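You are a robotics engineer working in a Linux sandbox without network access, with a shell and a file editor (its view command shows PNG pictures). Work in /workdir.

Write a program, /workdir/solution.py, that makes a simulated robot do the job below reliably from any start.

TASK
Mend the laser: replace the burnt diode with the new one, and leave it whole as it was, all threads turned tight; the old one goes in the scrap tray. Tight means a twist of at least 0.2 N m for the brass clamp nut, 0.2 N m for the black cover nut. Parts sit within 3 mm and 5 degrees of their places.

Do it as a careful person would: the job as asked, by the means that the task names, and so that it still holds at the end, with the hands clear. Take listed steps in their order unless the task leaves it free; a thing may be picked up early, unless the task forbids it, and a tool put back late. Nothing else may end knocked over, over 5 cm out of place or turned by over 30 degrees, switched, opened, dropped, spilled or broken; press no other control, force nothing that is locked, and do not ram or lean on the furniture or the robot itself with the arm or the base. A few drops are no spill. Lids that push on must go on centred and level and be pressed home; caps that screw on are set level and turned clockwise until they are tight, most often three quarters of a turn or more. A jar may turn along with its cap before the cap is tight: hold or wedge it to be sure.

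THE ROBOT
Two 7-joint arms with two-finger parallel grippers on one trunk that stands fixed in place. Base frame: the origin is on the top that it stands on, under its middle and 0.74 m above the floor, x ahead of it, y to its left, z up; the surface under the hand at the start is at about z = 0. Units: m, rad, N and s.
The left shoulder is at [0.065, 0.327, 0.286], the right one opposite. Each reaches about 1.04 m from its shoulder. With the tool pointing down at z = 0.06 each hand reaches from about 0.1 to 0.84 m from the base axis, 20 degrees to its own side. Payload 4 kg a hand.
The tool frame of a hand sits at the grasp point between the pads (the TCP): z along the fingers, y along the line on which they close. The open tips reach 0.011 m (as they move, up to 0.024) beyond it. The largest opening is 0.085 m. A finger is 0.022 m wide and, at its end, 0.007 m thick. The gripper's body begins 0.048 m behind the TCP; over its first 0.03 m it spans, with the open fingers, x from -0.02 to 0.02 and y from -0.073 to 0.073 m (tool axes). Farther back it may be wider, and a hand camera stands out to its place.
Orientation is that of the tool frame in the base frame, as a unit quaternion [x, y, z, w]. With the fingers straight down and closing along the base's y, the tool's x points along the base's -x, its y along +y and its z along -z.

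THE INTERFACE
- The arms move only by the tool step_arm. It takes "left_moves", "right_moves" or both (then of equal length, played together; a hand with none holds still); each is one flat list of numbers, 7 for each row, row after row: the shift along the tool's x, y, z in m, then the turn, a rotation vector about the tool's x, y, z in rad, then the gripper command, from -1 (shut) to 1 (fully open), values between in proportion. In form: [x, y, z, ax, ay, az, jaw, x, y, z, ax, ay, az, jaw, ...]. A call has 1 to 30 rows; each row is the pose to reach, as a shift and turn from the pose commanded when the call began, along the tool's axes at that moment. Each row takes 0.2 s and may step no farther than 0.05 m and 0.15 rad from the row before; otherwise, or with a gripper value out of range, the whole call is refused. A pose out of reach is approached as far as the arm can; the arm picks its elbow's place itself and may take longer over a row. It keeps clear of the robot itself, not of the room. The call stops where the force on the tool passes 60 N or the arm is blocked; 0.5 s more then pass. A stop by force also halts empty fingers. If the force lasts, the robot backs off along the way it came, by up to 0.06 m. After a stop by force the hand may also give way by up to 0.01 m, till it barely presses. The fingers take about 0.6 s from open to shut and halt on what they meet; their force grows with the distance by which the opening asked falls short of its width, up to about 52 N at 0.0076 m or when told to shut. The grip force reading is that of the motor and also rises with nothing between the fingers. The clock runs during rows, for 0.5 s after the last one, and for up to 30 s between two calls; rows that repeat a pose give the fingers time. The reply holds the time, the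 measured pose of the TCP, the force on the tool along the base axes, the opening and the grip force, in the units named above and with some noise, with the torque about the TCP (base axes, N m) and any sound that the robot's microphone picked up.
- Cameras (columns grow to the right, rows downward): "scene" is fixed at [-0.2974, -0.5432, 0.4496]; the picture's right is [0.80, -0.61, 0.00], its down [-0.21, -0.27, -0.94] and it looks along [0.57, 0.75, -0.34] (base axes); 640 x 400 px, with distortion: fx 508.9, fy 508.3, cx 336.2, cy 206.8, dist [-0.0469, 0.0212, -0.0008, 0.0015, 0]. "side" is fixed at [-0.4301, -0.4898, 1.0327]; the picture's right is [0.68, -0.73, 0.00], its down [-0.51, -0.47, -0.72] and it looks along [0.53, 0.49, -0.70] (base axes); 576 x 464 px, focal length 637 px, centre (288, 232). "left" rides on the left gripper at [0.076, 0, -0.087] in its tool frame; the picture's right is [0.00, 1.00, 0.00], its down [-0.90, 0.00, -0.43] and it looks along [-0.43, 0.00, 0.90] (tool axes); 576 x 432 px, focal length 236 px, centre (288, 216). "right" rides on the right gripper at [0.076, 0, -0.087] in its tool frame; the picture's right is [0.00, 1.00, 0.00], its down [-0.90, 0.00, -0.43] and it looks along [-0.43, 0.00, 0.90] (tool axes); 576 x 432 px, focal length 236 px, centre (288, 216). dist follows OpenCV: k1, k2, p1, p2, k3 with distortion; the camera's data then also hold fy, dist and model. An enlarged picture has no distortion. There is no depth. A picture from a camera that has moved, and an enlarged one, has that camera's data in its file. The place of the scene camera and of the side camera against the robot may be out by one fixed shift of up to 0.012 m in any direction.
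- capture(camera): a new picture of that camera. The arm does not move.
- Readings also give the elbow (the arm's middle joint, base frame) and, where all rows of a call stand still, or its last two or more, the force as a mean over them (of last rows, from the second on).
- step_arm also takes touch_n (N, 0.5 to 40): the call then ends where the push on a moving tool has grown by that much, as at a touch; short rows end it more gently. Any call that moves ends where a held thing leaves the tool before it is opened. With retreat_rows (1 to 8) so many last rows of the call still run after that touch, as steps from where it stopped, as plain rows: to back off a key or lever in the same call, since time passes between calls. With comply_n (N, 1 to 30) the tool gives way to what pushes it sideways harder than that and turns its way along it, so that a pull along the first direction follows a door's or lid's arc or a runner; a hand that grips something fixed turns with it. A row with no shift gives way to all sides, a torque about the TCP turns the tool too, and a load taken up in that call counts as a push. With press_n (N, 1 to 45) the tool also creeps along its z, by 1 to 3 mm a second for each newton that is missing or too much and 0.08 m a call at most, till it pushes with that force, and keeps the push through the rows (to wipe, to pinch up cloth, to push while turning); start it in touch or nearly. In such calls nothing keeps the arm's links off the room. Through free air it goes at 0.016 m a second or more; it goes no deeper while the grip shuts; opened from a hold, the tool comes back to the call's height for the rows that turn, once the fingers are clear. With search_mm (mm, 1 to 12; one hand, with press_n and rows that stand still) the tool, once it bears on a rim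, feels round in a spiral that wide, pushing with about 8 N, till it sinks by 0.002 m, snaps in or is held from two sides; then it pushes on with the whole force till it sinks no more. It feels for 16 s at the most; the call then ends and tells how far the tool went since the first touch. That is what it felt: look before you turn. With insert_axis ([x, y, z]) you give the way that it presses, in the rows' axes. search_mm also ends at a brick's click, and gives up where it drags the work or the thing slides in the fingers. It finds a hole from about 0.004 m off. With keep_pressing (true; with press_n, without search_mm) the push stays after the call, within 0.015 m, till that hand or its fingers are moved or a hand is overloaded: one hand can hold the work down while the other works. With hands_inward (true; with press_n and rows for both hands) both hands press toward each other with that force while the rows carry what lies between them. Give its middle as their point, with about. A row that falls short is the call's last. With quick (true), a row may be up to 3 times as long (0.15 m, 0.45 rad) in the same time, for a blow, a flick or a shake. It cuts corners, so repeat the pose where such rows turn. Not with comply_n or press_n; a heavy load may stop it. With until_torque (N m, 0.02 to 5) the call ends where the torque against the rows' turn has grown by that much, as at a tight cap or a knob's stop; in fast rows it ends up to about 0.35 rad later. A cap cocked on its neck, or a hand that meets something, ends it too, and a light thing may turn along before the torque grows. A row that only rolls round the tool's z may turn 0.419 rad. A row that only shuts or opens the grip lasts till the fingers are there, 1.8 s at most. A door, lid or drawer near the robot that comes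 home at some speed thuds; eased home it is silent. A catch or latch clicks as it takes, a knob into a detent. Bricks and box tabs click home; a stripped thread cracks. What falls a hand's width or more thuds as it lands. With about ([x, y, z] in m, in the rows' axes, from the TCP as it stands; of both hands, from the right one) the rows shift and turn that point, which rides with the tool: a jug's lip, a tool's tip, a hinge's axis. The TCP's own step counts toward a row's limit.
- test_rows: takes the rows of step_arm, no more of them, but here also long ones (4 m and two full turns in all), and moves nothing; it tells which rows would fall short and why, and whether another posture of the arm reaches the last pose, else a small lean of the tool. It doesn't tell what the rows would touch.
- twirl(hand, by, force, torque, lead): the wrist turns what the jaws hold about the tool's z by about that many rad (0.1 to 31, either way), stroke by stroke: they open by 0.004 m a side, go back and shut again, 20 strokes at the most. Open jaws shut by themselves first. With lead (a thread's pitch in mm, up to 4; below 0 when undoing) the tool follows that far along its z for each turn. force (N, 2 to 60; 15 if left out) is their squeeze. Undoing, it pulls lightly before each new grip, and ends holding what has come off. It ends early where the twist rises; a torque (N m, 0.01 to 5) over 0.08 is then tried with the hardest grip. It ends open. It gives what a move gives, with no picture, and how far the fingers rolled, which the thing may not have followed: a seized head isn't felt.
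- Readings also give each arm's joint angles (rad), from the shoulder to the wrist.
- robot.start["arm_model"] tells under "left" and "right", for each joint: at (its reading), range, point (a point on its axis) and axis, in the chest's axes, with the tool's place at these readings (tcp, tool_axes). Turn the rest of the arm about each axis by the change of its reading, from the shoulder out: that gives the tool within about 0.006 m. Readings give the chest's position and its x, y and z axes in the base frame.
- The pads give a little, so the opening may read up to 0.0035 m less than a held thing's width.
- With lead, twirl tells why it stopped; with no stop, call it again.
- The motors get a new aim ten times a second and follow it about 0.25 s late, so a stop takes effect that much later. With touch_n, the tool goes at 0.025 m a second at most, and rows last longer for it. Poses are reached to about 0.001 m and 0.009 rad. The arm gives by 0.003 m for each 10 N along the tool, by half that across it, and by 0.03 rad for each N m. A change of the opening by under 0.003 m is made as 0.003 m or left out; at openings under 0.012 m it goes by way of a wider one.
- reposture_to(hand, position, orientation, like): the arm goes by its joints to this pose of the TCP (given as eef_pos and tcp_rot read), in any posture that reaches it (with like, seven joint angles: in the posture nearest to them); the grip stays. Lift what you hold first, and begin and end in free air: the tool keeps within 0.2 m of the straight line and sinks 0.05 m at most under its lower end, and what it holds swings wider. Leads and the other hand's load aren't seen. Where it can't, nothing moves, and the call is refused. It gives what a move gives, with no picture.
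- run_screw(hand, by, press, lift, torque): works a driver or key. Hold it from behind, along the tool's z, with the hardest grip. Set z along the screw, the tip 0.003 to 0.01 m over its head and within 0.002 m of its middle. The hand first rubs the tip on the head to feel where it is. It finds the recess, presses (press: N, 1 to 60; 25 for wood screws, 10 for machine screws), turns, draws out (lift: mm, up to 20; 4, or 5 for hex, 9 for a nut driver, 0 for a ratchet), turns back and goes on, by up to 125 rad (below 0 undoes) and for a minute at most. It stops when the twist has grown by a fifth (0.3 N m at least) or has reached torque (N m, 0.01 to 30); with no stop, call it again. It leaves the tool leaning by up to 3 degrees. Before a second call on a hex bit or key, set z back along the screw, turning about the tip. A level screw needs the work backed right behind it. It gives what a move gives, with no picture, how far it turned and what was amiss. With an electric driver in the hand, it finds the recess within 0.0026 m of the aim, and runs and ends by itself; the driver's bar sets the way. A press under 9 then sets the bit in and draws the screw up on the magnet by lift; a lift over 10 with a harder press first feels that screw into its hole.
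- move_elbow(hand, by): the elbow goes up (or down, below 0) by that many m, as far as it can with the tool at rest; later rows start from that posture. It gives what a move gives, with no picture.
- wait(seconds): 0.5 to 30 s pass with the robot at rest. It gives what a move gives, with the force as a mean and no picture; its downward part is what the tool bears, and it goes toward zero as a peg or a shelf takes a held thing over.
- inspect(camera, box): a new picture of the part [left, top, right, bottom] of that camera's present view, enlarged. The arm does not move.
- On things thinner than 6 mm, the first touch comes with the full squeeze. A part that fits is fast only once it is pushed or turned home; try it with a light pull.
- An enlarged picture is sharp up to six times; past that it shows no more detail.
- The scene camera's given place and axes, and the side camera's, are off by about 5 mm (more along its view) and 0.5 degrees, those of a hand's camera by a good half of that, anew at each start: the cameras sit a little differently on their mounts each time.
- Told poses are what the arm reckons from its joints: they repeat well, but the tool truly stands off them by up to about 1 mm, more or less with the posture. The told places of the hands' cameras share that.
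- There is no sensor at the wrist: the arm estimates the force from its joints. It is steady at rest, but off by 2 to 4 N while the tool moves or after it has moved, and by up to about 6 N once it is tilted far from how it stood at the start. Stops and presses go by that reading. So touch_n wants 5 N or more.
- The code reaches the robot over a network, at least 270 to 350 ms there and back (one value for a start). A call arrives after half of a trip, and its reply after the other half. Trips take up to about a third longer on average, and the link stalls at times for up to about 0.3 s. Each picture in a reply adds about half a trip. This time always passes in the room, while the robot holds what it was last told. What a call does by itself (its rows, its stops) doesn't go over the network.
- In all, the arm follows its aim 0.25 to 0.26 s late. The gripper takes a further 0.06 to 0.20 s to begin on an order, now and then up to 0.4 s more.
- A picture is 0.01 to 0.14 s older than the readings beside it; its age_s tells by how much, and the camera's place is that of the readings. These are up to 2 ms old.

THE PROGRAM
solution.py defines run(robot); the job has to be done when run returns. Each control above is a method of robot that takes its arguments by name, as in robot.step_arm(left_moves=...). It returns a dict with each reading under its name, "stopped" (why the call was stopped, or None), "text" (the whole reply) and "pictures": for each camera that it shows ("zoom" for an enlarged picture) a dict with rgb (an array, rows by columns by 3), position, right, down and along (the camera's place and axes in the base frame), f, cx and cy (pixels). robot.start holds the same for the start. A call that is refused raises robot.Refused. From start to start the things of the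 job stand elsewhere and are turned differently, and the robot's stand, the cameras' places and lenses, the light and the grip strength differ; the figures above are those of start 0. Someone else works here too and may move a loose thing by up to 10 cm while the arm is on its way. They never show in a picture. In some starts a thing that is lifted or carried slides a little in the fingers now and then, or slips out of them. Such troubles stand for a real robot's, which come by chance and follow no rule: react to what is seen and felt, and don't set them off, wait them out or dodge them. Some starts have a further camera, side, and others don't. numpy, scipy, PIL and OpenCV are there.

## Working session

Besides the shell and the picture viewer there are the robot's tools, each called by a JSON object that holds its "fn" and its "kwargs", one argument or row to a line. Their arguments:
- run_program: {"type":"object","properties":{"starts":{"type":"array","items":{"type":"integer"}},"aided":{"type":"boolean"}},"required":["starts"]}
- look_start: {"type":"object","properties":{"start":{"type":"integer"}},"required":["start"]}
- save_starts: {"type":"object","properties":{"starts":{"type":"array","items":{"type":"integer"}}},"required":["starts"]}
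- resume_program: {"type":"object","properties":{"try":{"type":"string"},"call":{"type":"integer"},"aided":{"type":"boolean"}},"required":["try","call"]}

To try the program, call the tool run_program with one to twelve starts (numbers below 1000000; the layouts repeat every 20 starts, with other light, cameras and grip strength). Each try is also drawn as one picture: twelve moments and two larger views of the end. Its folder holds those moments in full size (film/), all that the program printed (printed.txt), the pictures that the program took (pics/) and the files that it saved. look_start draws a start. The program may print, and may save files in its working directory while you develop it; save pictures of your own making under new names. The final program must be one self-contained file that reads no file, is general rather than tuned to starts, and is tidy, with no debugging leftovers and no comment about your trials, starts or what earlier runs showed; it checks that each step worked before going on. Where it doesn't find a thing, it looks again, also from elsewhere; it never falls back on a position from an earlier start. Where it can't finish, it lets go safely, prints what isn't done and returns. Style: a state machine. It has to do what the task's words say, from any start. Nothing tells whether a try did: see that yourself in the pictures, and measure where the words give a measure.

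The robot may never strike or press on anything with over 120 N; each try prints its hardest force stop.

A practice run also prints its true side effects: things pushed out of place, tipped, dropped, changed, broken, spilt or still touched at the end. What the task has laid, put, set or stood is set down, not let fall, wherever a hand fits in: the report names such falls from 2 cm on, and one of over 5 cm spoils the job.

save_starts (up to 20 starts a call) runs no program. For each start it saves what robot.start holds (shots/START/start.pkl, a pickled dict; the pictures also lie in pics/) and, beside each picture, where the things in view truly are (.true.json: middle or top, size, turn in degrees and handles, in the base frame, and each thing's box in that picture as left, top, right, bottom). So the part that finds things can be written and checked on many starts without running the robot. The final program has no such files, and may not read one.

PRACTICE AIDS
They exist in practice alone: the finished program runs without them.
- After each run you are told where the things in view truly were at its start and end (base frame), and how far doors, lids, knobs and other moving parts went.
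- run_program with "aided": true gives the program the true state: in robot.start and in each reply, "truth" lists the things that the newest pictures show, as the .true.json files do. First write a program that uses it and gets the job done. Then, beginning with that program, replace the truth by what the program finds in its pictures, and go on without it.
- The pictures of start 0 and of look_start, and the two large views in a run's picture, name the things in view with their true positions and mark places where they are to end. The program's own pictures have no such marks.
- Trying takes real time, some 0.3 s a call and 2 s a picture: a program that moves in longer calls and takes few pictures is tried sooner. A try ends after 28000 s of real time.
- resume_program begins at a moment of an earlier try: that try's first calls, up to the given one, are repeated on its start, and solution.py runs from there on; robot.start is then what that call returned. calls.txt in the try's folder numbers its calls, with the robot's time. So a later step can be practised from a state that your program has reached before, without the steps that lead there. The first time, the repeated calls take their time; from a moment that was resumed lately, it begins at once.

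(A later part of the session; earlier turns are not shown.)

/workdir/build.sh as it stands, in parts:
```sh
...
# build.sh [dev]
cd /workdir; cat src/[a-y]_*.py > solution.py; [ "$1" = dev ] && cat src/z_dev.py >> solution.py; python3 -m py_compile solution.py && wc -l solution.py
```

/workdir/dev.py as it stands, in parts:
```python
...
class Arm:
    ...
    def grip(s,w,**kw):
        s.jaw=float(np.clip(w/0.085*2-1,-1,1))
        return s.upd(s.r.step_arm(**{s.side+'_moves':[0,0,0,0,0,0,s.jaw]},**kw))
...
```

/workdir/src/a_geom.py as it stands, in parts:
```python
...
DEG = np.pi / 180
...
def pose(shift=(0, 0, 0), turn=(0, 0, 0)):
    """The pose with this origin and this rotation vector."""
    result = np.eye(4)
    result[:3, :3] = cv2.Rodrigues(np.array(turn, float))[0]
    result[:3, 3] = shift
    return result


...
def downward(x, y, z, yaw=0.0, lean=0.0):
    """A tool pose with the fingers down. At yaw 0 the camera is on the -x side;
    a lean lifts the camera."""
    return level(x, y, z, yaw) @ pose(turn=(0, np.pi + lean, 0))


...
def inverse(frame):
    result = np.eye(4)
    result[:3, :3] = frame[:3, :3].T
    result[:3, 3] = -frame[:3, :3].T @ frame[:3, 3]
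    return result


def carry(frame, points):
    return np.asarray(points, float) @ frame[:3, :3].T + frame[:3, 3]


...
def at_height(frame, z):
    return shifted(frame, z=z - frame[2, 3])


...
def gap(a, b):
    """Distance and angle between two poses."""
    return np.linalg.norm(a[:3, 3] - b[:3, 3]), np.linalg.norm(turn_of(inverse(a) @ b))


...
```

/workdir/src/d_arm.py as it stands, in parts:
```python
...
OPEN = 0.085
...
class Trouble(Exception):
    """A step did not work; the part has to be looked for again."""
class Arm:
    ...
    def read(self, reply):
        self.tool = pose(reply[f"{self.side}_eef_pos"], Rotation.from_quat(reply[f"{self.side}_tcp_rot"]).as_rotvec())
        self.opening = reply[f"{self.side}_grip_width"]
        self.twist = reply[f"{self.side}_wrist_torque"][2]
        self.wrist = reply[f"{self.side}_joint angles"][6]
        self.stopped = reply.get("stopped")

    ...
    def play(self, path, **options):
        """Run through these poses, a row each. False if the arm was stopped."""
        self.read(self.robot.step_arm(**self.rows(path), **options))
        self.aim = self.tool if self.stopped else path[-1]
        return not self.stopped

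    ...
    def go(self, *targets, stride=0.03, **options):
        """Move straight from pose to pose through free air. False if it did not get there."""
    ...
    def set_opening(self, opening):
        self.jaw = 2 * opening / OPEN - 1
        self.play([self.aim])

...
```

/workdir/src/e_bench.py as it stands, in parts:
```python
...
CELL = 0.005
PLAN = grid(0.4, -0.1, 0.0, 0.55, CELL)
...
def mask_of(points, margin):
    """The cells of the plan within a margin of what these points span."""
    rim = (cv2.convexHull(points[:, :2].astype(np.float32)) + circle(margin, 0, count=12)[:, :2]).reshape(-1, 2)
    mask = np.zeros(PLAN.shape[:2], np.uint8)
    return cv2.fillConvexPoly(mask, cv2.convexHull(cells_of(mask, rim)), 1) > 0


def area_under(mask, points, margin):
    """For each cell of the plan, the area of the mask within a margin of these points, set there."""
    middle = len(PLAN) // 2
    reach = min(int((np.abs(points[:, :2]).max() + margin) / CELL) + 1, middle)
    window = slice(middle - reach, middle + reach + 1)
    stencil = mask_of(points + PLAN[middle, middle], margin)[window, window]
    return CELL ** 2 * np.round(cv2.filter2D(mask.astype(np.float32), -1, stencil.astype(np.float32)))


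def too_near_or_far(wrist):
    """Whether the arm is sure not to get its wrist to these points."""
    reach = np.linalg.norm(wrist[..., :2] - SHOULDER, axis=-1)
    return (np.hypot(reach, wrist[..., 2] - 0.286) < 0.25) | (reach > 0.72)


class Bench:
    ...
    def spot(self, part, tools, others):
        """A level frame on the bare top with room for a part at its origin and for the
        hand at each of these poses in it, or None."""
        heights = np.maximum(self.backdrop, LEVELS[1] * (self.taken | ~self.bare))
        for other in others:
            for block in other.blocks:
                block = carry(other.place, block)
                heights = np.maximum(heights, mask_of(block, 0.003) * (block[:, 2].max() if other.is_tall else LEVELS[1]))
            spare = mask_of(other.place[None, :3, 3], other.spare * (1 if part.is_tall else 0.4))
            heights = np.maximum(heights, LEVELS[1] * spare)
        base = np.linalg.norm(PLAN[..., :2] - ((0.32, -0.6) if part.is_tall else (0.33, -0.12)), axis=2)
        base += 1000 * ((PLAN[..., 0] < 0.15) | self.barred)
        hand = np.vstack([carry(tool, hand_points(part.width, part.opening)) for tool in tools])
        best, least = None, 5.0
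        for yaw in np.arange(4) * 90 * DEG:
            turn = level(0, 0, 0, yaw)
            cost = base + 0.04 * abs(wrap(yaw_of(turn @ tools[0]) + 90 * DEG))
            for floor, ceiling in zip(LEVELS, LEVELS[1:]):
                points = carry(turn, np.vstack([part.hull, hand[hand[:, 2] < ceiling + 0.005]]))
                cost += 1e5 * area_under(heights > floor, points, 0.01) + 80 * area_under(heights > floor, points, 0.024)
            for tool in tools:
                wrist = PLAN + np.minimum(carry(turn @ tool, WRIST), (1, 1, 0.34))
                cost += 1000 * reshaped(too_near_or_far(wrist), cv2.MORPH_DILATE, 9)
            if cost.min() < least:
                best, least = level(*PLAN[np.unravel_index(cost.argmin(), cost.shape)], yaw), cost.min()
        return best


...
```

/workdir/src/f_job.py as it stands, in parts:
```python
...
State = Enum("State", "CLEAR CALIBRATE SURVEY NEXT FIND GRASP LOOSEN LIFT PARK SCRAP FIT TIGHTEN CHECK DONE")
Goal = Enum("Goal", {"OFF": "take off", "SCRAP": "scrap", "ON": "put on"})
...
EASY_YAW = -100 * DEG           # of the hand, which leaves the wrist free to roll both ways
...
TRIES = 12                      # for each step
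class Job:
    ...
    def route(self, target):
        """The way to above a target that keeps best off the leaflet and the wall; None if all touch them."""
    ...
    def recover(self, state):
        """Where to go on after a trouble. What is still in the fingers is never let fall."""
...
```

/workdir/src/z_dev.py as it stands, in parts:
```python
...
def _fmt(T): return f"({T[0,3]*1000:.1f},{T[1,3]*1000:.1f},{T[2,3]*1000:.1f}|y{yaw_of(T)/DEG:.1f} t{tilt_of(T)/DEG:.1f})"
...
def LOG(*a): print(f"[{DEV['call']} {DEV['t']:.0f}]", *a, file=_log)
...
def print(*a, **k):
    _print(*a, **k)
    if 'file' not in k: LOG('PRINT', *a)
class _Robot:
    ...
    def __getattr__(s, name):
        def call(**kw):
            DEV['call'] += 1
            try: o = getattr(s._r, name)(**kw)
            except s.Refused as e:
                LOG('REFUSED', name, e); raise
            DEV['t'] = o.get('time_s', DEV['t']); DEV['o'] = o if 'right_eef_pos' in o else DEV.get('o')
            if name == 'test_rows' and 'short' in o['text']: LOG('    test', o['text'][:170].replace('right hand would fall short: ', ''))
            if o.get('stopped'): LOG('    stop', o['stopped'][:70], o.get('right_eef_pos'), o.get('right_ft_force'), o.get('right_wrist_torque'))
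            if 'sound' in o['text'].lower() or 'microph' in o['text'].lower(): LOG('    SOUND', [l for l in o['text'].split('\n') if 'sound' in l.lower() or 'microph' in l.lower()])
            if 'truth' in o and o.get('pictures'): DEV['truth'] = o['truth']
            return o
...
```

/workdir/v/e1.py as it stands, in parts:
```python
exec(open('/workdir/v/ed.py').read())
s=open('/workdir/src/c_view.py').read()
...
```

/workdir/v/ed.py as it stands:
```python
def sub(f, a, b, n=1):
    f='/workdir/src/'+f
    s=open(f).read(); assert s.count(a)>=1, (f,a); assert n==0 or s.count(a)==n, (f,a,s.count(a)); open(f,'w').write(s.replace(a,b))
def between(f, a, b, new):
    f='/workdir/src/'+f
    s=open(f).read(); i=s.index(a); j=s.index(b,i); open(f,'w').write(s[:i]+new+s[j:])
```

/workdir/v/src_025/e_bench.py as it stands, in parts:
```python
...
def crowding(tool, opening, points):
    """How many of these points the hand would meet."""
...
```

```bash
cd /workdir; cat > /tmp/e.py <<'EOF'
exec(open('/workdir/v/ed.py').read())
f='e_bench.py'
between(f,"def area_under(","def too_near_or_far",'''def crowding(mask, points):
    """For each cell of the plan, a cost for these points, set there, being on the mask or near it."""
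    middle = len(PLAN) // 2
    reach = min(int(np.abs(points[:, :2]).max() / CELL) + 6, middle)
    window = slice(middle - reach, middle + reach + 1)
    stencil = sum(cost * mask_of(points + PLAN[middle, middle], margin) for margin, cost in ((0.01, 2.5), (0.024, 0.002)))
    return cv2.filter2D(mask.astype(np.float32), -1, stencil[window, window].astype(np.float32))


''')
between(f,"                points = carry(turn, np.vstack([part.hull, hand","            for tool in tools:\n                wrist",'''                cost += crowding(heights > floor, carry(turn, np.vstack([part.hull, hand[hand[:, 2] < ceiling + 0.005]])))
''')
sub('z_dev.py',"LOG('    stop', o['stopped'][:70], o.get('right_eef_pos'),","LOG('    stop', o['stopped'].replace('(right hand): ', '').replace('stopped in ', '')[:60], o.get('right_eef_pos'), 'w', o.get('right_grip_width'),")
EOF
python3 /tmp/e.py; python3 v/t13.py 'runs/027_start[45]' | cut -c1-220
cat > v/cfg_drop.py <<'EOF'
# dev harness: drop parts on purpose to exercise the recovery
rng = np.random.default_rng(int(abs(j.robot.start['right_eef_pos'][0]) * 1e4) + SEED)
O = Goal.OFF
j.todo = [(O, k) for k, n in PLAN_ for _ in range(max(n, 1))]
DROPS = {len(j.todo) - i: n > 0 for i, n in enumerate(n for k, n in PLAN_ for _ in range(max(n, 1)))}
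_park = Job.park
def park(self):
    arm, part = self.arm, self.part
    if DROPS.get(len(self.todo)):
        DROPS[len(self.todo)] = False
        seat = self.laser @ pose(part.seat)
        far = gap(seat, arm.aim @ self.held)[0] > 0.1
        target = (seat @ part.grip if not isinstance(part, Nut) else downward(*seat[:3, 3], EASY_YAW)) if far else downward(0.35, -0.17, 0.05, -90 * DEG)
        path = arm.path(self.route(target), 0.03, 0.12)
        path = path[:rng.integers(2, len(path) + 1)]
        while len(path) > 24: arm.play(path[:20]); path = path[20:]
        rows = arm.rows(path)
        for i in (-1, -8): rows['right_moves'][i] = 2 * (self.grip.width + 0.006) / OPEN - 1
        arm.read(self.robot.step_arm(**rows)); arm.aim = arm.tool
        LOG('DROP', part.name, _fmt(arm.tool @ self.held), 'laser', (inverse(self.laser) @ arm.tool)[:2, 3])
        arm.set_opening(0.0)
        raise Trouble('dropped on purpose')
    return _park(self)
Job.park = park
def _run(self):
    state = State.CLEAR
    while state is not State.DONE:
        if self.tries >= TRIES:
            print('GAVE UP', self.part.name if self.part else '')
            if self.part is None or self.held is not None: break
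            key = self.todo[0][1]; self.todo = [s for s in self.todo if s[1] != key]; self.tries = 0; state = State.NEXT
        try: state = getattr(self, state.name.lower())()
        except (Trouble, self.robot.Refused) as trouble:
            (LOG if 'purpose' in str(trouble) else print)(f"{state.name.lower()}: {str(trouble)[:70]}")
            self.tries += 1
            state = self.recover(state)
    self.arm.go(at_height(self.arm.aim, 0.3))
Job.run = _run
EOF
cat > devcfg.py <<'EOF'
SEED = 1
PLAN_ = [('near_nut', 3), ('far_nut', 0), ('cover', 0), ('shield', 0), ('brass_nut', 3), ('bar', 3), ('burnt', 2), ('diode', 2)]
exec(open('/workdir/v/cfg_drop.py').read(), globals())
EOF
./build.sh dev
```

```text
5 L0.26,0.12 nea(0.39,-0.25,-90,t0,r0) far(0.28,-0.07,180,t0,r0) cov(0.33,-0.38,-90,t0,r0) shi(0.46,-0.41,-105,t0,r0) bra(0.40,-0.20,-90,t0,r0) bar(0.33,-0.22,-90,t0,r0) dio(0.46,-0.15,-90,t0,r0)  20s
4 L0.16,0.17 nea(0.33,-0.20,-90,t0,r0) far(0.43,-0.22,180,t0,r0) cov(0.33,-0.33,-90,t0,r0) shi(0.46,-0.36,-105,t0,r0) bra(0.26,0.01,-90,t0,r0) bar(0.27,-0.16,-90,t0,r0) dio(0.20,-0.17,-0,t0,r0)  17s
1853 solution.py
```

{"fn": "run_program", "kwargs": {
  "starts": [4,7,15,16],
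  "aided": true
}}

```text
start 4: the program ran to its end; ended at 3799 s after 1925 calls; force stops 0; side effects: none; picture: runs/028_start4/film.png
truly, at the start (base frame, m): diode middle [0.264, 0.217, 0.008], turned 101.0 degrees; red laser cover middle [0.16, 0.17, 0.07], turned -90.0 degrees; black cover nut middle [0.16, 0.238, 0.11], turned -90.0 degrees; black cover nut middle [0.16, 0.102, 0.11], turned -90.0 degrees; scrap tray top [0.119, -0.073, 0.004], turned 97.0 degrees; laser leaflet middle [0.419, 0.09, 0.133], turned -91.0 degrees; diode keeper middle [0.25, -0.065, 0.01], turned -90.0 degrees; scrap tray middle [0.119, -0.073, 0.013], turned -83.0 degrees
truly, at the end (base frame, m): 
grasp: the black cover nut is not in the fingers
GAVE UP black cover nut
park: a pose was out of reach
grasp: the brass clamp nut is no longer there
GAVE UP brass clamp nut
GAVE UP clamp bar
find: the burnt diode is nowhere to be seen
time 3799.2 calls 1925 pics 321 cpu 853

start 7: the program ran to its end; ended at 3778 s after 1756 calls; force stops 0; side effects: none; picture: runs/028_start7/film.png
truly, at the start (base frame, m): diode middle [0.339, 0.15, 0.008], turned 71.0 degrees; red laser cover middle [0.21, 0.22, 0.07], turned -90.0 degrees; black cover nut middle [0.21, 0.152, 0.11], turned -90.0 degrees; scrap tray top [0.162, -0.032, 0.004], turned 71.0 degrees; laser leaflet middle [0.49, 0.122, 0.133], turned -94.0 degrees; diode keeper middle [0.3, -0.015, 0.01], turned -90.0 degrees; scrap tray middle [0.162, -0.032, 0.013], turned -109.0 degrees
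truly, at the end (base frame, m): diode middle [0.261, 0.07, 0.008], turned 90.0 degrees; green clamp bar middle [0.157, 0.061, 0.005], turned -90.0 degrees; copper heat shield middle [0.461, -0.311, 0.042], turned -90.0 degrees; red laser cover middle [0.326, -0.28, 0.056], turned -90.0 degrees; brass clamp nut middle [0.321, 0.065, 0.008], turned -97.0 degrees; black cover nut middle [0.424, -0.18, 0.008], turned 172.0 degrees; black cover nut middle [0.612, -0.122, 0.013], turned 90.0 degrees; burnt diode middle [0.361, -0.138, 0.008], turned -90.0 degrees; scrap tray top [0.155, -0.038, 0.004], turned 68.0 degrees; diode keeper middle [0.3, -0.015, 0.01], turned -90.0 degrees; laser leaflet middle [0.49, 0.122, 0.133], turned -94.0 degrees; scrap tray middle [0.155, -0.038, 0.013], turned -112.0 degrees
find: the black cover nut is nowhere to be seen
find: the black cover nut is nowhere to be seen
find: the black cover nut is nowhere to be seen
GAVE UP black cover nut
park: stopped in row 7 (right hand): the held thing left the tool; the comma
GAVE UP brass clamp nut
lift: the burnt diode is not in the fingers
find: the new diode is nowhere to be seen
time 3777.7 calls 1756 pics 517 cpu 1295

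start 15: the program ran to its end; ended at 3432 s after 1658 calls; force stops 0; side effects: dl nut on the floor; picture: runs/028_start15/film.png
truly, at the start (base frame, m): diode middle [0.312, -0.171, 0.008], turned 138.0 degrees; red laser cover middle [0.26, 0.12, 0.07], turned -90.0 degrees; black cover nut middle [0.26, 0.188, 0.11], turned -90.0 degrees; black cover nut middle [0.26, 0.052, 0.11], turned -90.0 degrees; scrap tray top [0.18, -0.152, 0.004], turned 74.0 degrees; laser leaflet middle [0.475, 0.213, 0.133], turned -84.0 degrees; diode keeper middle [0.36, -0.124, 0.01], turned -118.0 degrees; scrap tray middle [0.18, -0.152, 0.013], turned -106.0 degrees
truly, at the end (base frame, m): diode middle [0.207, -0.045, 0.008], turned 90.0 degrees; green clamp bar middle [0.26, -0.056, 0.008], turned -113.0 degrees; copper heat shield middle [0.544, -0.41, 0.042], turned -90.0 degrees; red laser cover middle [0.41, -0.38, 0.056], turned -90.0 degrees; black cover nut middle [0.321, -0.252, 0.008], turned -44.0 degrees; black cover nut middle [0.391, -0.239, 0.008], turned -9.0 degrees; burnt diode middle [0.455, -0.178, 0.008], turned 0.0 degrees; scrap tray top [0.18, -0.152, 0.004], turned 74.0 degrees; scrap tray middle [0.18, -0.152, 0.013], turned -106.0 degrees; diode keeper middle [0.362, -0.127, 0.01], turned -118.0 degrees; laser leaflet middle [0.475, 0.213, 0.133], turned -84.0 degrees
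find: the brass clamp nut is nowhere to be seen
find: the brass clamp nut is nowhere to be seen
find: the brass clamp nut is nowhere to be seen
GAVE UP brass clamp nut
GAVE UP clamp bar
grasp: the fingers met something beside the new diode
time 3431.7 calls 1658 pics 465 cpu 1032

start 16: the program ran to its end; ended at 2798 s after 1455 calls; force stops 0; side effects: none; picture: runs/028_start16/film.png
truly, at the start (base frame, m): diode middle [0.421, -0.012, 0.008], turned 121.0 degrees; red laser cover middle [0.31, 0.07, 0.07], turned -90.0 degrees; black cover nut middle [0.31, 0.138, 0.11], turned -90.0 degrees; black cover nut middle [0.31, 0.002, 0.11], turned -90.0 degrees; scrap tray top [0.177, -0.185, 0.004], turned 77.0 degrees; laser leaflet middle [0.601, 0.003, 0.133], turned -90.0 degrees; diode keeper middle [0.4, -0.165, 0.01], turned -90.0 degrees; scrap tray middle [0.177, -0.185, 0.013], turned -103.0 degrees
truly, at the end (base frame, m): diode middle [0.463, -0.25, 0.008], turned -90.0 degrees; green clamp bar middle [0.293, -0.109, 0.005], turned -91.0 degrees; copper heat shield middle [0.455, -0.46, 0.042], turned -90.0 degrees; red laser cover middle [0.32, -0.424, 0.056], turned -90.0 degrees; brass clamp nut middle [0.295, -0.194, 0.008], turned -99.0 degrees; black cover nut middle [0.17, -0.08, 0.008], turned -43.0 degrees; black cover nut middle [0.388, -0.264, 0.008], turned 121.0 degrees; burnt diode middle [0.184, -0.004, 0.008], turned 90.0 degrees; scrap tray top [0.176, -0.185, 0.004], turned 77.0 degrees; diode keeper middle [0.4, -0.165, 0.01], turned -90.0 degrees; laser leaflet middle [0.601, 0.003, 0.133], turned -90.0 degrees; scrap tray middle [0.176, -0.185, 0.013], turned -103.0 degrees
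park: the heat shield is not in the fingers
park: stopped in row 5 (right hand): the held thing left the tool; the comma
grasp: the brass clamp nut is no longer there
lift: the clamp bar is not in the fingers
lift: the clamp bar is not in the fingers
park: stopped in row 5 (right hand): the held thing left the tool; the comma
time 2797.4 calls 1455 pics 258 cpu 552
```

```bash
cd /workdir; ls; wc -l src/*; cat build.sh; cat devcfg.py; cat v/cfg_drop.py
```

```text
__pycache__
build.sh
dev.py
devcfg.py
last.sh
lg.sh
mont.py
pics
runs
shots
solution.py
src
start0
v
  164 src/a_geom.py
  234 src/b_shapes.py
   51 src/b_zhand.py
  271 src/c_view.py
  161 src/d_arm.py
  220 src/e_bench.py
  629 src/f_job.py
  123 src/z_dev.py
 1853 total
#!/bin/bash
# build.sh [dev]
cd /workdir; cat src/[a-y]_*.py > solution.py; [ "$1" = dev ] && cat src/z_dev.py >> solution.py; python3 -m py_compile solution.py && wc -l solution.py
SEED = 1
PLAN_ = [('near_nut', 3), ('far_nut', 0), ('cover', 0), ('shield', 0), ('brass_nut', 3), ('bar', 3), ('burnt', 2), ('diode', 2)]
exec(open('/workdir/v/cfg_drop.py').read(), globals())
# dev harness: drop parts on purpose to exercise the recovery
rng = np.random.default_rng(int(abs(j.robot.start['right_eef_pos'][0]) * 1e4) + SEED)
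O = Goal.OFF
j.todo = [(O, k) for k, n in PLAN_ for _ in range(max(n, 1))]
DROPS = {len(j.todo) - i: n > 0 for i, n in enumerate(n for k, n in PLAN_ for _ in range(max(n, 1)))}
_park = Job.park
def park(self):
    arm, part = self.arm, self.part
    if DROPS.get(len(self.todo)):
        DROPS[len(self.todo)] = False
        seat = self.laser @ pose(part.seat)
        far = gap(seat, arm.aim @ self.held)[0] > 0.1
        target = (seat @ part.grip if not isinstance(part, Nut) else downward(*seat[:3, 3], EASY_YAW)) if far else downward(0.35, -0.17, 0.05, -90 * DEG)
        path = arm.path(self.route(target), 0.03, 0.12)
        path = path[:rng.integers(2, len(path) + 1)]
        while len(path) > 24: arm.play(path[:20]); path = path[20:]
        rows = arm.rows(path)
        for i in (-1, -8): rows['right_moves'][i] = 2 * (self.grip.width + 0.006) / OPEN - 1
        arm.read(self.robot.step_arm(**rows)); arm.aim = arm.tool
        LOG('DROP', part.name, _fmt(arm.tool @ self.held), 'laser', (inverse(self.laser) @ arm.tool)[:2, 3])
        arm.set_opening(0.0)
        raise Trouble('dropped on purpose')
    return _park(self)
Job.park = park
def _run(self):
    state = State.CLEAR
    while state is not State.DONE:
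        if self.tries >= TRIES:
            print('GAVE UP', self.part.name if self.part else '')
            if self.part is None or self.held is not None: break
            key = self.todo[0][1]; self.todo = [s for s in self.todo if s[1] != key]; self.tries = 0; state = State.NEXT
        try: state = getattr(self, state.name.lower())()
        except (Trouble, self.robot.Refused) as trouble:
            (LOG if 'purpose' in str(trouble) else print)(f"{state.name.lower()}: {str(trouble)[:70]}")
            self.tries += 1
            state = self.recover(state)
    self.arm.go(at_height(self.arm.aim, 0.3))
Job.run = _run
```

```bash
cd /workdir; cat src/a_geom.py src/b_shapes.py src/b_zhand.py
```

```text
"""Replace the laser's burnt diode.

The right arm does the work, guided by its hand camera. Lengths are in m and
angles in rad; a pose is a 4 x 4 matrix in the base frame unless said otherwise.
"""
import copy
import functools
import itertools
import re
from collections import namedtuple
from enum import Enum

import cv2
import numpy as np
from scipy import fft
from scipy.spatial.transform import Rotation

DEG = np.pi / 180


# ---------------------------------------------------------------- geometry

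def pose(shift=(0, 0, 0), turn=(0, 0, 0)):
    """The pose with this origin and this rotation vector."""
    result = np.eye(4)
    result[:3, :3] = cv2.Rodrigues(np.array(turn, float))[0]
    result[:3, 3] = shift
    return result


def level(x, y, z, yaw=0.0):
    return pose((x, y, z), (0, 0, yaw))


def downward(x, y, z, yaw=0.0, lean=0.0):
    """A tool pose with the fingers down. At yaw 0 the camera is on the -x side;
    a lean lifts the camera."""
    return level(x, y, z, yaw) @ pose(turn=(0, np.pi + lean, 0))


def upright(tool, most=27 * DEG):
    """A tool pose with its lean cut down to an angle."""
    lean = np.arcsin(tool[2, 0])
    return tool @ pose(turn=(0, np.clip(lean, -most, most) - lean, 0))


def inverse(frame):
    result = np.eye(4)
    result[:3, :3] = frame[:3, :3].T
    result[:3, 3] = -frame[:3, :3].T @ frame[:3, 3]
    return result


def carry(frame, points):
    return np.asarray(points, float) @ frame[:3, :3].T + frame[:3, 3]


def shifted(frame, x=0.0, y=0.0, z=0.0):
    return pose((x, y, z)) @ frame


def at_height(frame, z):
    return shifted(frame, z=z - frame[2, 3])


def turn_of(frame):
    return Rotation.from_matrix(frame[:3, :3]).as_rotvec()


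def yaw_of(frame):
    """The heading of a frame, taken from its y axis."""
    return np.arctan2(-frame[0, 1], frame[1, 1])


def tilt_of(frame):
    return np.arccos(np.clip(frame[2, 2], -1, 1))


def wrap(angle, period=2 * np.pi):
    return (angle + period / 2) % period - period / 2


def gap(a, b):
    """Distance and angle between two poses."""
    return np.linalg.norm(a[:3, 3] - b[:3, 3]), np.linalg.norm(turn_of(inverse(a) @ b))


def blend(start, end, share, spin=0.0):
    """The pose that share of the way; `spin` of its turn is made about the vertical."""
    rest = turn_of(inverse(level(0, 0, 0, spin) @ start) @ end)
    result = level(0, 0, 0, spin * share) @ start @ pose(turn=rest * share)
    result[:3, 3] = start[:3, 3] + share * (end[:3, 3] - start[:3, 3])
    return result


def corners(xs, ys, zs):
    return np.array([(x, y, z) for x in xs for y in ys for z in zs], float)


def inside(points):
    return np.vstack([points.mean(axis=0) + share * (points - points.mean(axis=0)) for share in (0.5, 0.7, 0.85)])


def grid(x, y, z, half, cell):
    steps = np.arange(-round(half / cell), round(half / cell) + 1) * cell
    return np.stack(np.broadcast_arrays(x + steps[None], y + steps[:, None], z), axis=-1)


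# ------------------------------------------------------------------ shapes
# An edge is an array of rows (point, direction); a block is a set of points
# that span a convex solid.

def line(start, end, step=0.002):
    start, end = np.array(start, float), np.array(end, float)
    length = np.linalg.norm(end - start)
    count = max(2, round(length / step))
    points = start + np.outer((np.arange(count) + 0.5) / count, end - start)
    return np.hstack([points, np.tile((end - start) / length, (count, 1))])


def rectangle(size_x, size_y, z, x=0.0, corner=0.001, step=0.002):
    a, b = size_x / 2, size_y / 2
    return np.vstack([line((x + s * a, corner - b, z), (x + s * a, b - corner, z), step) for s in (1, -1)]
                     + [line((x - a + corner, s * b, z), (x + a - corner, s * b, z), step) for s in (1, -1)])


def circle(radius, z, x=0.0, y=0.0, count=20, around=0.0, span=np.pi):
    t = around + span * (2 * (np.arange(count) + 0.5) / count - 1)
    return np.column_stack([x + radius * np.cos(t), y + radius * np.sin(t), np.full(count, z),
                            -np.sin(t), np.cos(t), np.zeros(count)])


def moved(frame, edges):
    return np.hstack([carry(frame, edges[:, :3]), edges[:, 3:] @ frame[:3, :3].T])


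def box(half_x, half_y, top, x=0.0, y=0.0, foot=0.0):
    return corners((x - half_x, x + half_x), (y - half_y, y + half_y), (foot, top))


def drum(radius, top, x=0.0, y=0.0, foot=0.0):
    return np.vstack([circle(radius, z, x, y, 16)[:, :3] for z in (foot, top)])


def tint(hue, width, least=0.25):
    """A function that rates colours from 0 to 1 by how near they come to that hue (degrees)."""
    def rate(rgb):
        hsv = cv2.cvtColor(rgb / 255, cv2.COLOR_RGB2HSV)
        near = np.clip((width - np.abs(wrap(hsv[..., 0] - hue, 360))) / 8 + 0.5, 0, 1)
        return near * np.clip((hsv[..., 1] - least) / 0.12 + 0.5, 0, 1) * (hsv[..., 2] > 0.06)
    return rate


red, green, yellow, teal = tint(357, 22), tint(143, 22, 0.3), tint(48, 16, 0.4), tint(187, 24, 0.1)


def warm(rgb):
    """Brass and copper, which glare to white."""
    return np.maximum(tint(35, 28, 0.2)(rgb), rgb[..., 0] > 240)


def black(rgb):
    top, low = rgb.max(axis=-1), rgb.min(axis=-1)
    return ((top < 60) | (top < 190) & (top - low < 0.25 * top)).astype(np.float32)


# ------------------------------------------------------------------- parts

BASE, DECK = 0.014, 0.03        # heights of the laser's two plates
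LASER_BLOCKS = (
    [box(0.0715, 0.115, BASE), box(0.043, 0.049, DECK), box(0.012, 0.013, 0.032, -0.025, -0.031),
     box(0.004, 0.006, 0.037, -0.025, -0.031), carry(level(0.017, -0.033, 0, -0.5), box(0.014, 0.006, 0.055)),
     drum(0.003, 0.069, -0.011, 0.016), drum(0.006, 0.05, -0.034, 0.016), drum(0.0025, 0.058, -0.034, 0.016)]
    + [drum(radius, top, 0, y) for y in (-0.068, 0.068) for radius, top in ((0.003, 0.122), (0.006, 0.022))]
    + [box(0.013, 0.003, 0.034, 0.018, y) for y in (0.001, 0.031)]
    + [box(0.002, 0.003, 0.043, x, y) for x in (0.007, 0.029) for y in (0.001, 0.031)]
    + [box(0.006, 0.0015, 0.042, 0.018, y) for y in (-0.0115, 0.0435)])
HALF_TURN = level(0, 0, 0, np.pi)


class Part:
    """A thing of the job. Its frame has the laser's axes when it is in place."""
    blocks = ()                 # its body
    face = None                 # points that span what has its colour
    outline = None              # its edges
    period = np.pi              # the turn after which it looks the same, 0 if round
    freedom = (1, 1, 1)         # which of its axes a turn can be seen about
    attitudes = ((0, 0, 0),)    # the ways it may lie, as rotation vectors, the likeliest first
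    rests = ((2, 0, 0),)        # how it can rest: an axis, its angle from the vertical, the tumbles to right it
    grip = None                 # the tool's usual pose in its frame
    width = opening = 0.0       # of the fingers: on it, and on the way to it
    lift = 0.0                  # how far it must rise to come clear of its seat

    def __init__(self, name, colour, seat=None, spare=0.0):
        self.name, self.colour = name, colour
        self.seat = seat        # its place in the laser's frame
        self.spare = spare      # room to be left around it on the bench
        self.home = None        # its pose on the laser
        self.place = None       # its pose as last seen
        self.hull = np.vstack(self.blocks)
        low, high = self.hull.min(axis=0), self.hull.max(axis=0)
        self.middle, self.half, self.foot = (low + high) / 2, (high - low) / 2, low[2]
        self.radius = max(self.half[:2])
        self.is_tall = self.half[2] > 0.025

    def edges(self, eye):
        """The edges that show from a point in its frame."""
        return self.outline

    def patch(self, eye):
        """Points that show its colour from a point in its frame."""
        return inside(self.face)

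    def usual_grips(self):
        """Pairs of its pose and the tool's in its frame, to take it as it stands level."""
        return [(self.place, self.grip), (self.place, self.grip @ HALF_TURN)]

    def pinches(self):
        """Other ways to hold it: its pose, a frame in it that lies between the pads
        with y from one to the other, and the width there."""
        return []

    def can_mount(self, held):
        """Whether it can be put in its seat as it is held."""
        return held[2, 2] < -0.97

    def disorder(self, up):
        """How far it is from lying right, in tumbles, with `up` as the vertical in its frame."""
        return np.min([tumbles + np.abs(np.arccos(np.clip(up[..., axis], -1, 1)) - angle * DEG) / (25 * DEG)
                       for axis, angle, tumbles in self.rests], axis=0)

    def turned(self, frame, yaws):
        """The poses with its middle at the origin that lie like `frame`, turned by these yaws."""
        if self.period == 0 and abs(frame[2, 2]) > 0.97:
            yaws = (0,)
        return [level(0, 0, 0, yaw) @ shifted(frame, *-carry(frame, self.middle)) for yaw in yaws]


class Cover(Part):
    blocks = (box(0.058, 0.085, 0.089), box(0.007, 0.026, 0.111))
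    outline = np.vstack([rectangle(0.116, 0.17, 0.089, step=0.004)]
                        + [rectangle(0.0222, 0.0702, 0.0894, x=x, step=0.004) for x in (-0.036, 0.036)])
    face = outline[:, :3]
    grip, width, opening, lift = downward(0, 0, 0.116, -90 * DEG), 0.014, 0.03, 0.011


class Shield(Part):
    blocks = (box(0.049, 0.055, 0.065), drum(0.01, 0.083))
    outline = np.vstack([rectangle(0.0963, 0.1082, 0.065, step=0.003), circle(0.009, 0.083, count=16)])
    face = outline[:-16, :3]
    grip, width, opening, lift = downward(0, 0, 0.0905, -105 * DEG), 0.0196, 0.032, 0.009


class Tray(Part):
    floor = 0.004
    blocks = ([box(0.055, 0.045, floor)] + [box(0.003, 0.045, 0.025, x=x) for x in (-0.052, 0.052)]
              + [box(0.055, 0.003, 0.025, y=y) for y in (-0.042, 0.042)])
    outline = rectangle(0.11, 0.09, 0.025, corner=0.014, step=0.003)
    face = outline[:, :3]


class Nut(Part):
    """A knurled disc on a boss."""
    drums = ((0.0128, 0.005, 0.015), (0.0065, 0.0, 0.005))
    blocks = [drum(radius, top, foot=foot) for radius, foot, top in drums]
    face = blocks[0]
    period, freedom = 0, (1, 1, 0)
    attitudes = [(0, tilt * DEG, 0) for tilt in (0, 90, 180, 35, 62, 120, 150)]
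    rests = ((2, 0, 0), (2, 90, 1), (2, 180, 2))
    grip, width, opening, lift = downward(0, 0, 0.0285), 0.0256, 0.035, 0.012

    def edges(self, eye):
        towards, aside = np.arctan2(eye[1], eye[0]), np.hypot(eye[0], eye[1])
        slant = aside / np.linalg.norm(eye)
        edges = [circle(0.0033, 0.015 * (eye[2] > 0))] if slant < 0.95 else []
        for radius, foot, top in self.drums:
            for z, inner in ((foot, eye[2] < foot), (top, eye[2] > top)):
                edges.append(circle(radius - 0.0003 * inner, z + 0.0004 * (not inner) * np.sign(foot + top - 2 * z),
                                    count=round(radius * 1600), around=towards, span=1.3))
                if inner:
                    edges.append(circle(radius, z, count=round(radius * 2200), around=towards + np.pi, span=1.55))
            if slant > 0.6:
                for x, y in circle(radius, 0, count=2, around=towards, span=2 * np.arccos(radius / aside))[:, :2]:
                    edges.append(line((x, y, foot + 0.001), (x, y, top - 0.001), 0.0008))
        edges = np.vstack(edges)
        sight = edges[:, None, :3] + np.arange(0.001, 0.03, 0.001)[:, None] * eye / np.linalg.norm(eye)
        out, z = np.hypot(sight[..., 0], sight[..., 1]), sight[..., 2]
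        hidden = [(out < radius - 0.0004) & (foot + 0.0004 < z) & (z < top - 0.0004) for radius, foot, top in self.drums]
        return edges[~np.any(hidden, axis=(0, 2))]

    def usual_grips(self):
        return [(level(*self.place[:3, 3], yaw * DEG), self.grip) for yaw in (-90, -135, -45, 180, -10, 90)]

    def pinches(self):
        first = np.arctan2(self.place[2, 1], self.place[2, 0])
        spins = [self.place @ level(0, 0, 0, first + step * 15 * DEG) for step in range(24)]
        return [(spin, pose((0, 0, 0.01)), self.width) for spin in spins if abs(spin[2, 1]) < 0.2]

    def can_mount(self, held):
        return held[2, 2] < -np.cos(4.5 * DEG) and abs(carry(held, (0, 0, 0.01))[0]) < 0.002


class Bar(Part):
    """The clamp bar, alike on both faces; its origin is under the hole for the stud."""
    pin = -0.0231
    blocks = (box(0.034, 0.0078, 0.009, x=0.003),)
    face = blocks[0]
    period = 2 * np.pi
    attitudes = [(roll * DEG, pitch * DEG, 0) for roll, pitch in (
        (0, 0), (90, 0), (40, 0), (-40, 0), (0, 22), (0, -22), (0, 45), (0, -45))]
    rests = ((2, 0, 0), (2, 180, 0), (1, 0, 1), (1, 180, 1))
    grip, width, opening, lift = downward(-0.01, 0, 0.026), 0.0157, 0.023, 0.021

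    def edges(self, eye):
        if eye[2] < 0.0045:
            flip = pose((0, 0, 0.009), (np.pi, 0, 0))
            return moved(flip, self.edges(carry(flip, eye) + (0, 0, 1e-9)))
        side, slant = np.sign(eye[1]) * 0.0075, abs(eye[1] / eye[2])
        rails = [(-side, 0.0087), (side, 0.0087)] + [(side, 0.0003)] * int(slant > 0.45)
        edges = [line((start, y, z), (end, y, z), 0.0012)
                 for start, end in ((0.007, 0.036), (-0.017, -0.007)) for y, z in rails[int(slant > 6):]]
        if slant > 0.45:
            y = side * np.sign(0.037 - eye[0])
            edges += [line((x, y, 0.001), (x, y, 0.008), 0.0008) for x, y in ((0.0372, y), (-0.031, 0))]
        if slant < 2.5:
            z = 0.0088 * (eye[0] < 0.037)
            edges += [circle(0.0079, 0.0083, x=self.pin, count=6, around=way * np.pi / 2, span=0.3) for way in (1, -1)]
            edges += [circle(0.0078, 0.0007 if eye[0] < self.pin else 0.0087, x=self.pin, around=np.pi, span=1.19),
                      line((0.0372, -0.006, z), (0.0372, 0.006, z), 0.0008),
                      circle(0.0036, 0.0083), circle(0.0031, 0.0083, x=self.pin)]
        return np.vstack(edges)

    def pinches(self):
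        roll, width = (0, self.width) if abs(self.place[2, 1]) < abs(self.place[2, 2]) else (np.pi / 2, 0.009)
        pinches = [(pose((x, 0, 0.0045), (roll, 0, 0)), width) for x in (-0.023, -0.01, 0.003, 0.017, 0.03)]
        pinches.append((level(*self.middle, np.pi / 2), 0.068))
        return [(self.place, frame @ turn, width) for frame, width in pinches for turn in (np.eye(4), HALF_TURN)]

    def can_mount(self, held):
        return held[2, 2] < -0.98 and abs(held[1, 1]) > 0.98 and abs(inverse(held)[0, 3] + 0.01) < 0.007


class Diode(Part):
    """Its red end lies at +y."""
    along = pose(turn=(-np.pi / 2, 0, 0))
    blocks = (carry(along, drum(0.0081, 0.025, foot=-0.025)),)
    face = carry(along, drum(0.007, 0.025, foot=0.018))
    period, freedom = 2 * np.pi, (1, 0, 1)
    attitudes = [(pitch * DEG, 0, 0) for pitch in (0, 90, 22, -22, 50, -50, -90)]
    rests = ((1, 90, 0), (1, 0, 1), (1, 180, 1))
    grip = downward(0, 0, 0, -90 * DEG, 25 * DEG) @ pose((0.0045, 0, -0.021))
    width, opening, lift = 0.0156, 0.024, 0.012

    def edges(self, eye):
        eye = carry(inverse(self.along), eye)
        towards, aside = np.arctan2(eye[1], eye[0]), max(np.hypot(eye[0], eye[1]), 0.02)
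        edges = [line((x, y, start), (x, y, end), step)
                 for x, y in circle(0.008, 0, count=2, around=towards, span=2 * np.arccos(0.008 / aside))[:, :2]
                 for start, end, step in ((-0.0232, -0.0186, 0.0007), (-0.018, 0.0165, 0.002), (0.019, 0.024, 0.0005))]
        for z, radius, count in ((0.025, 0.0074, 16), (0.0182, 0.0078, 14), (-0.0184, 0.008, 14),
                                 (-0.0234, 0.008, 8), (-0.025, 0.0073, 8)):
            beyond = abs(z) > 0.024 and eye[2] / z > 1
            edges.append(circle(radius, z, count=count, around=towards + np.pi * beyond, span=1.1))
        return moved(self.along, np.vstack(edges))

    def patch(self, eye, ys=(0.0198, 0.0215, 0.0232)):
        x, y, _ = carry(inverse(self.along), eye)
        return carry(self.along, np.vstack([circle(0.0078, z, count=5, around=np.arctan2(y, x), span=0.6) for z in ys])[:, :3])

    def usual_grips(self):
        return [(self.place, self.grip)]

    def pinches(self):
        rolls = np.arange(6) * 30 * DEG if abs(self.place[2, 1]) > 0.95 else (0,)
        pinches = [(level(0, y, 0, np.pi / 2), self.width) for y in np.arange(-3, 4) * 0.007] + [(np.eye(4), 0.05)]
        return [(self.place @ pose(turn=(0, roll, 0)), frame @ turn, width)
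                for roll in rolls for frame, width in pinches for turn in (np.eye(4), HALF_TURN)]

    def can_mount(self, held):
        """The fingers have to go between the prongs of its saddles."""
        tool = inverse(held)
        lean = np.arctan2(tool[1, 2], -tool[2, 2])
        _, y, z = carry(tool, (-0.011, 0, 0.024))
        return (tool[0, 1] > 0.9 and 0.25 < lean < 0.55 and z < -0.002
                and y + z * np.tan(lean) > -0.0098 and y - z / np.tan(lean) < 0.0098)


def make_parts():
    return dict(
        near_nut=Nut("black cover nut", black, (0, -0.068, 0.103)),
        far_nut=Nut("black cover nut", black, (0, 0.068, 0.103)),
        cover=Cover("red cover", red, (0, 0, BASE)),
        shield=Shield("heat shield", warm, (0, 0, BASE)),
        brass_nut=Nut("brass clamp nut", warm, (-0.011, 0.016, 0.059)),
        bar=Bar("clamp bar", green, (-0.011, 0.016, 0.05)),
        burnt=Diode("burnt diode", red, (0.018, 0.016, 0.042)),
        diode=Diode("new diode", red, (0.018, 0.016, 0.042), spare=0.1),
        tray=Tray("scrap tray", yellow, spare=0.1))


# -------------------------------------------------------------------- hand
# All in the tool frame.

CAMERA = np.array([[0, -0.90283, -0.43, 0.0762],
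                   [1, 0, 0, 0],
                   [0, -0.43, 0.90283, -0.0867],
                   [0, 0, 0, 1]])
WRIST = (0, 0, -0.31)
BODY_BLOCKS = [corners((-0.04, 0.04), (-0.042, 0.042), (-0.36, -0.075)),
               corners((-0.055, -0.03), (-0.022, 0.022), (-0.11, -0.066)),
               corners((0.03, 0.1), (-0.022, 0.022), (-0.115, -0.07)),
               corners((0.03, 0.078), (-0.048, 0.048), (-0.16, -0.125))]


def tip_of(opening):
    """How far the fingertips reach at an opening."""
    return np.sqrt(0.0568 ** 2 - (opening / 2 - 0.0053) ** 2) - 0.0322


def finger_blocks(opening):
    """Blocks of eight corners that enclose the fingers and their links."""
    half, tip = opening / 2, tip_of(opening)
    blocks = [corners((-0.03, 0.03), (-0.05, 0.05), (-0.08, -0.05))]
    for s in (1, -1):
        blocks.append(corners((-0.011, 0.0113), (s * (half - 0.0003), s * (half + 0.0077)), (tip - 0.04, tip)))
        blocks.append(np.vstack([
            corners((-0.011, 0.0115), (s * half, s * (half + 0.016)), (tip - 0.02,)),
            corners((-0.014, 0.015), (s * half, s * (half + 0.02)), (tip - 0.038,))]))
        blocks.append(np.vstack([
            corners((-0.02, 0.02), (s * (half + 0.0005), s * (half + 0.028)), (tip - 0.037,)),
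            corners((-0.02, 0.02), (s * 0.008, s * (0.06 + 0.3 * half)), (-0.056,))]))
    return blocks


def skin(block, step):
    """Points about `step` apart on the faces of a block of eight corners."""
    block = block.reshape(2, 2, 2, 3)
    counts = [int(np.linalg.norm(np.diff(block, axis=axis), axis=-1).max() / step) + 2 for axis in range(3)]
    weights = [np.column_stack([np.linspace(1, 0, count), np.linspace(0, 1, count)]) for count in counts]
    outer = np.ones(counts, bool)
    outer[1:-1, 1:-1, 1:-1] = False
    return np.einsum("ai,bj,ck,ijkd->abcd", *weights, block)[outer]


@functools.lru_cache(maxsize=None)
def hand_points(width, opening):
    """Points on the hand as it closes from an opening to a width."""
    blocks = finger_blocks(opening) + finger_blocks(width + 0.001)[1::3] + BODY_BLOCKS
    return np.vstack([skin(block, np.clip((tip_of(opening) - block[:, 2].max()) / 6, 0.003, 0.016)) for block in blocks])
```

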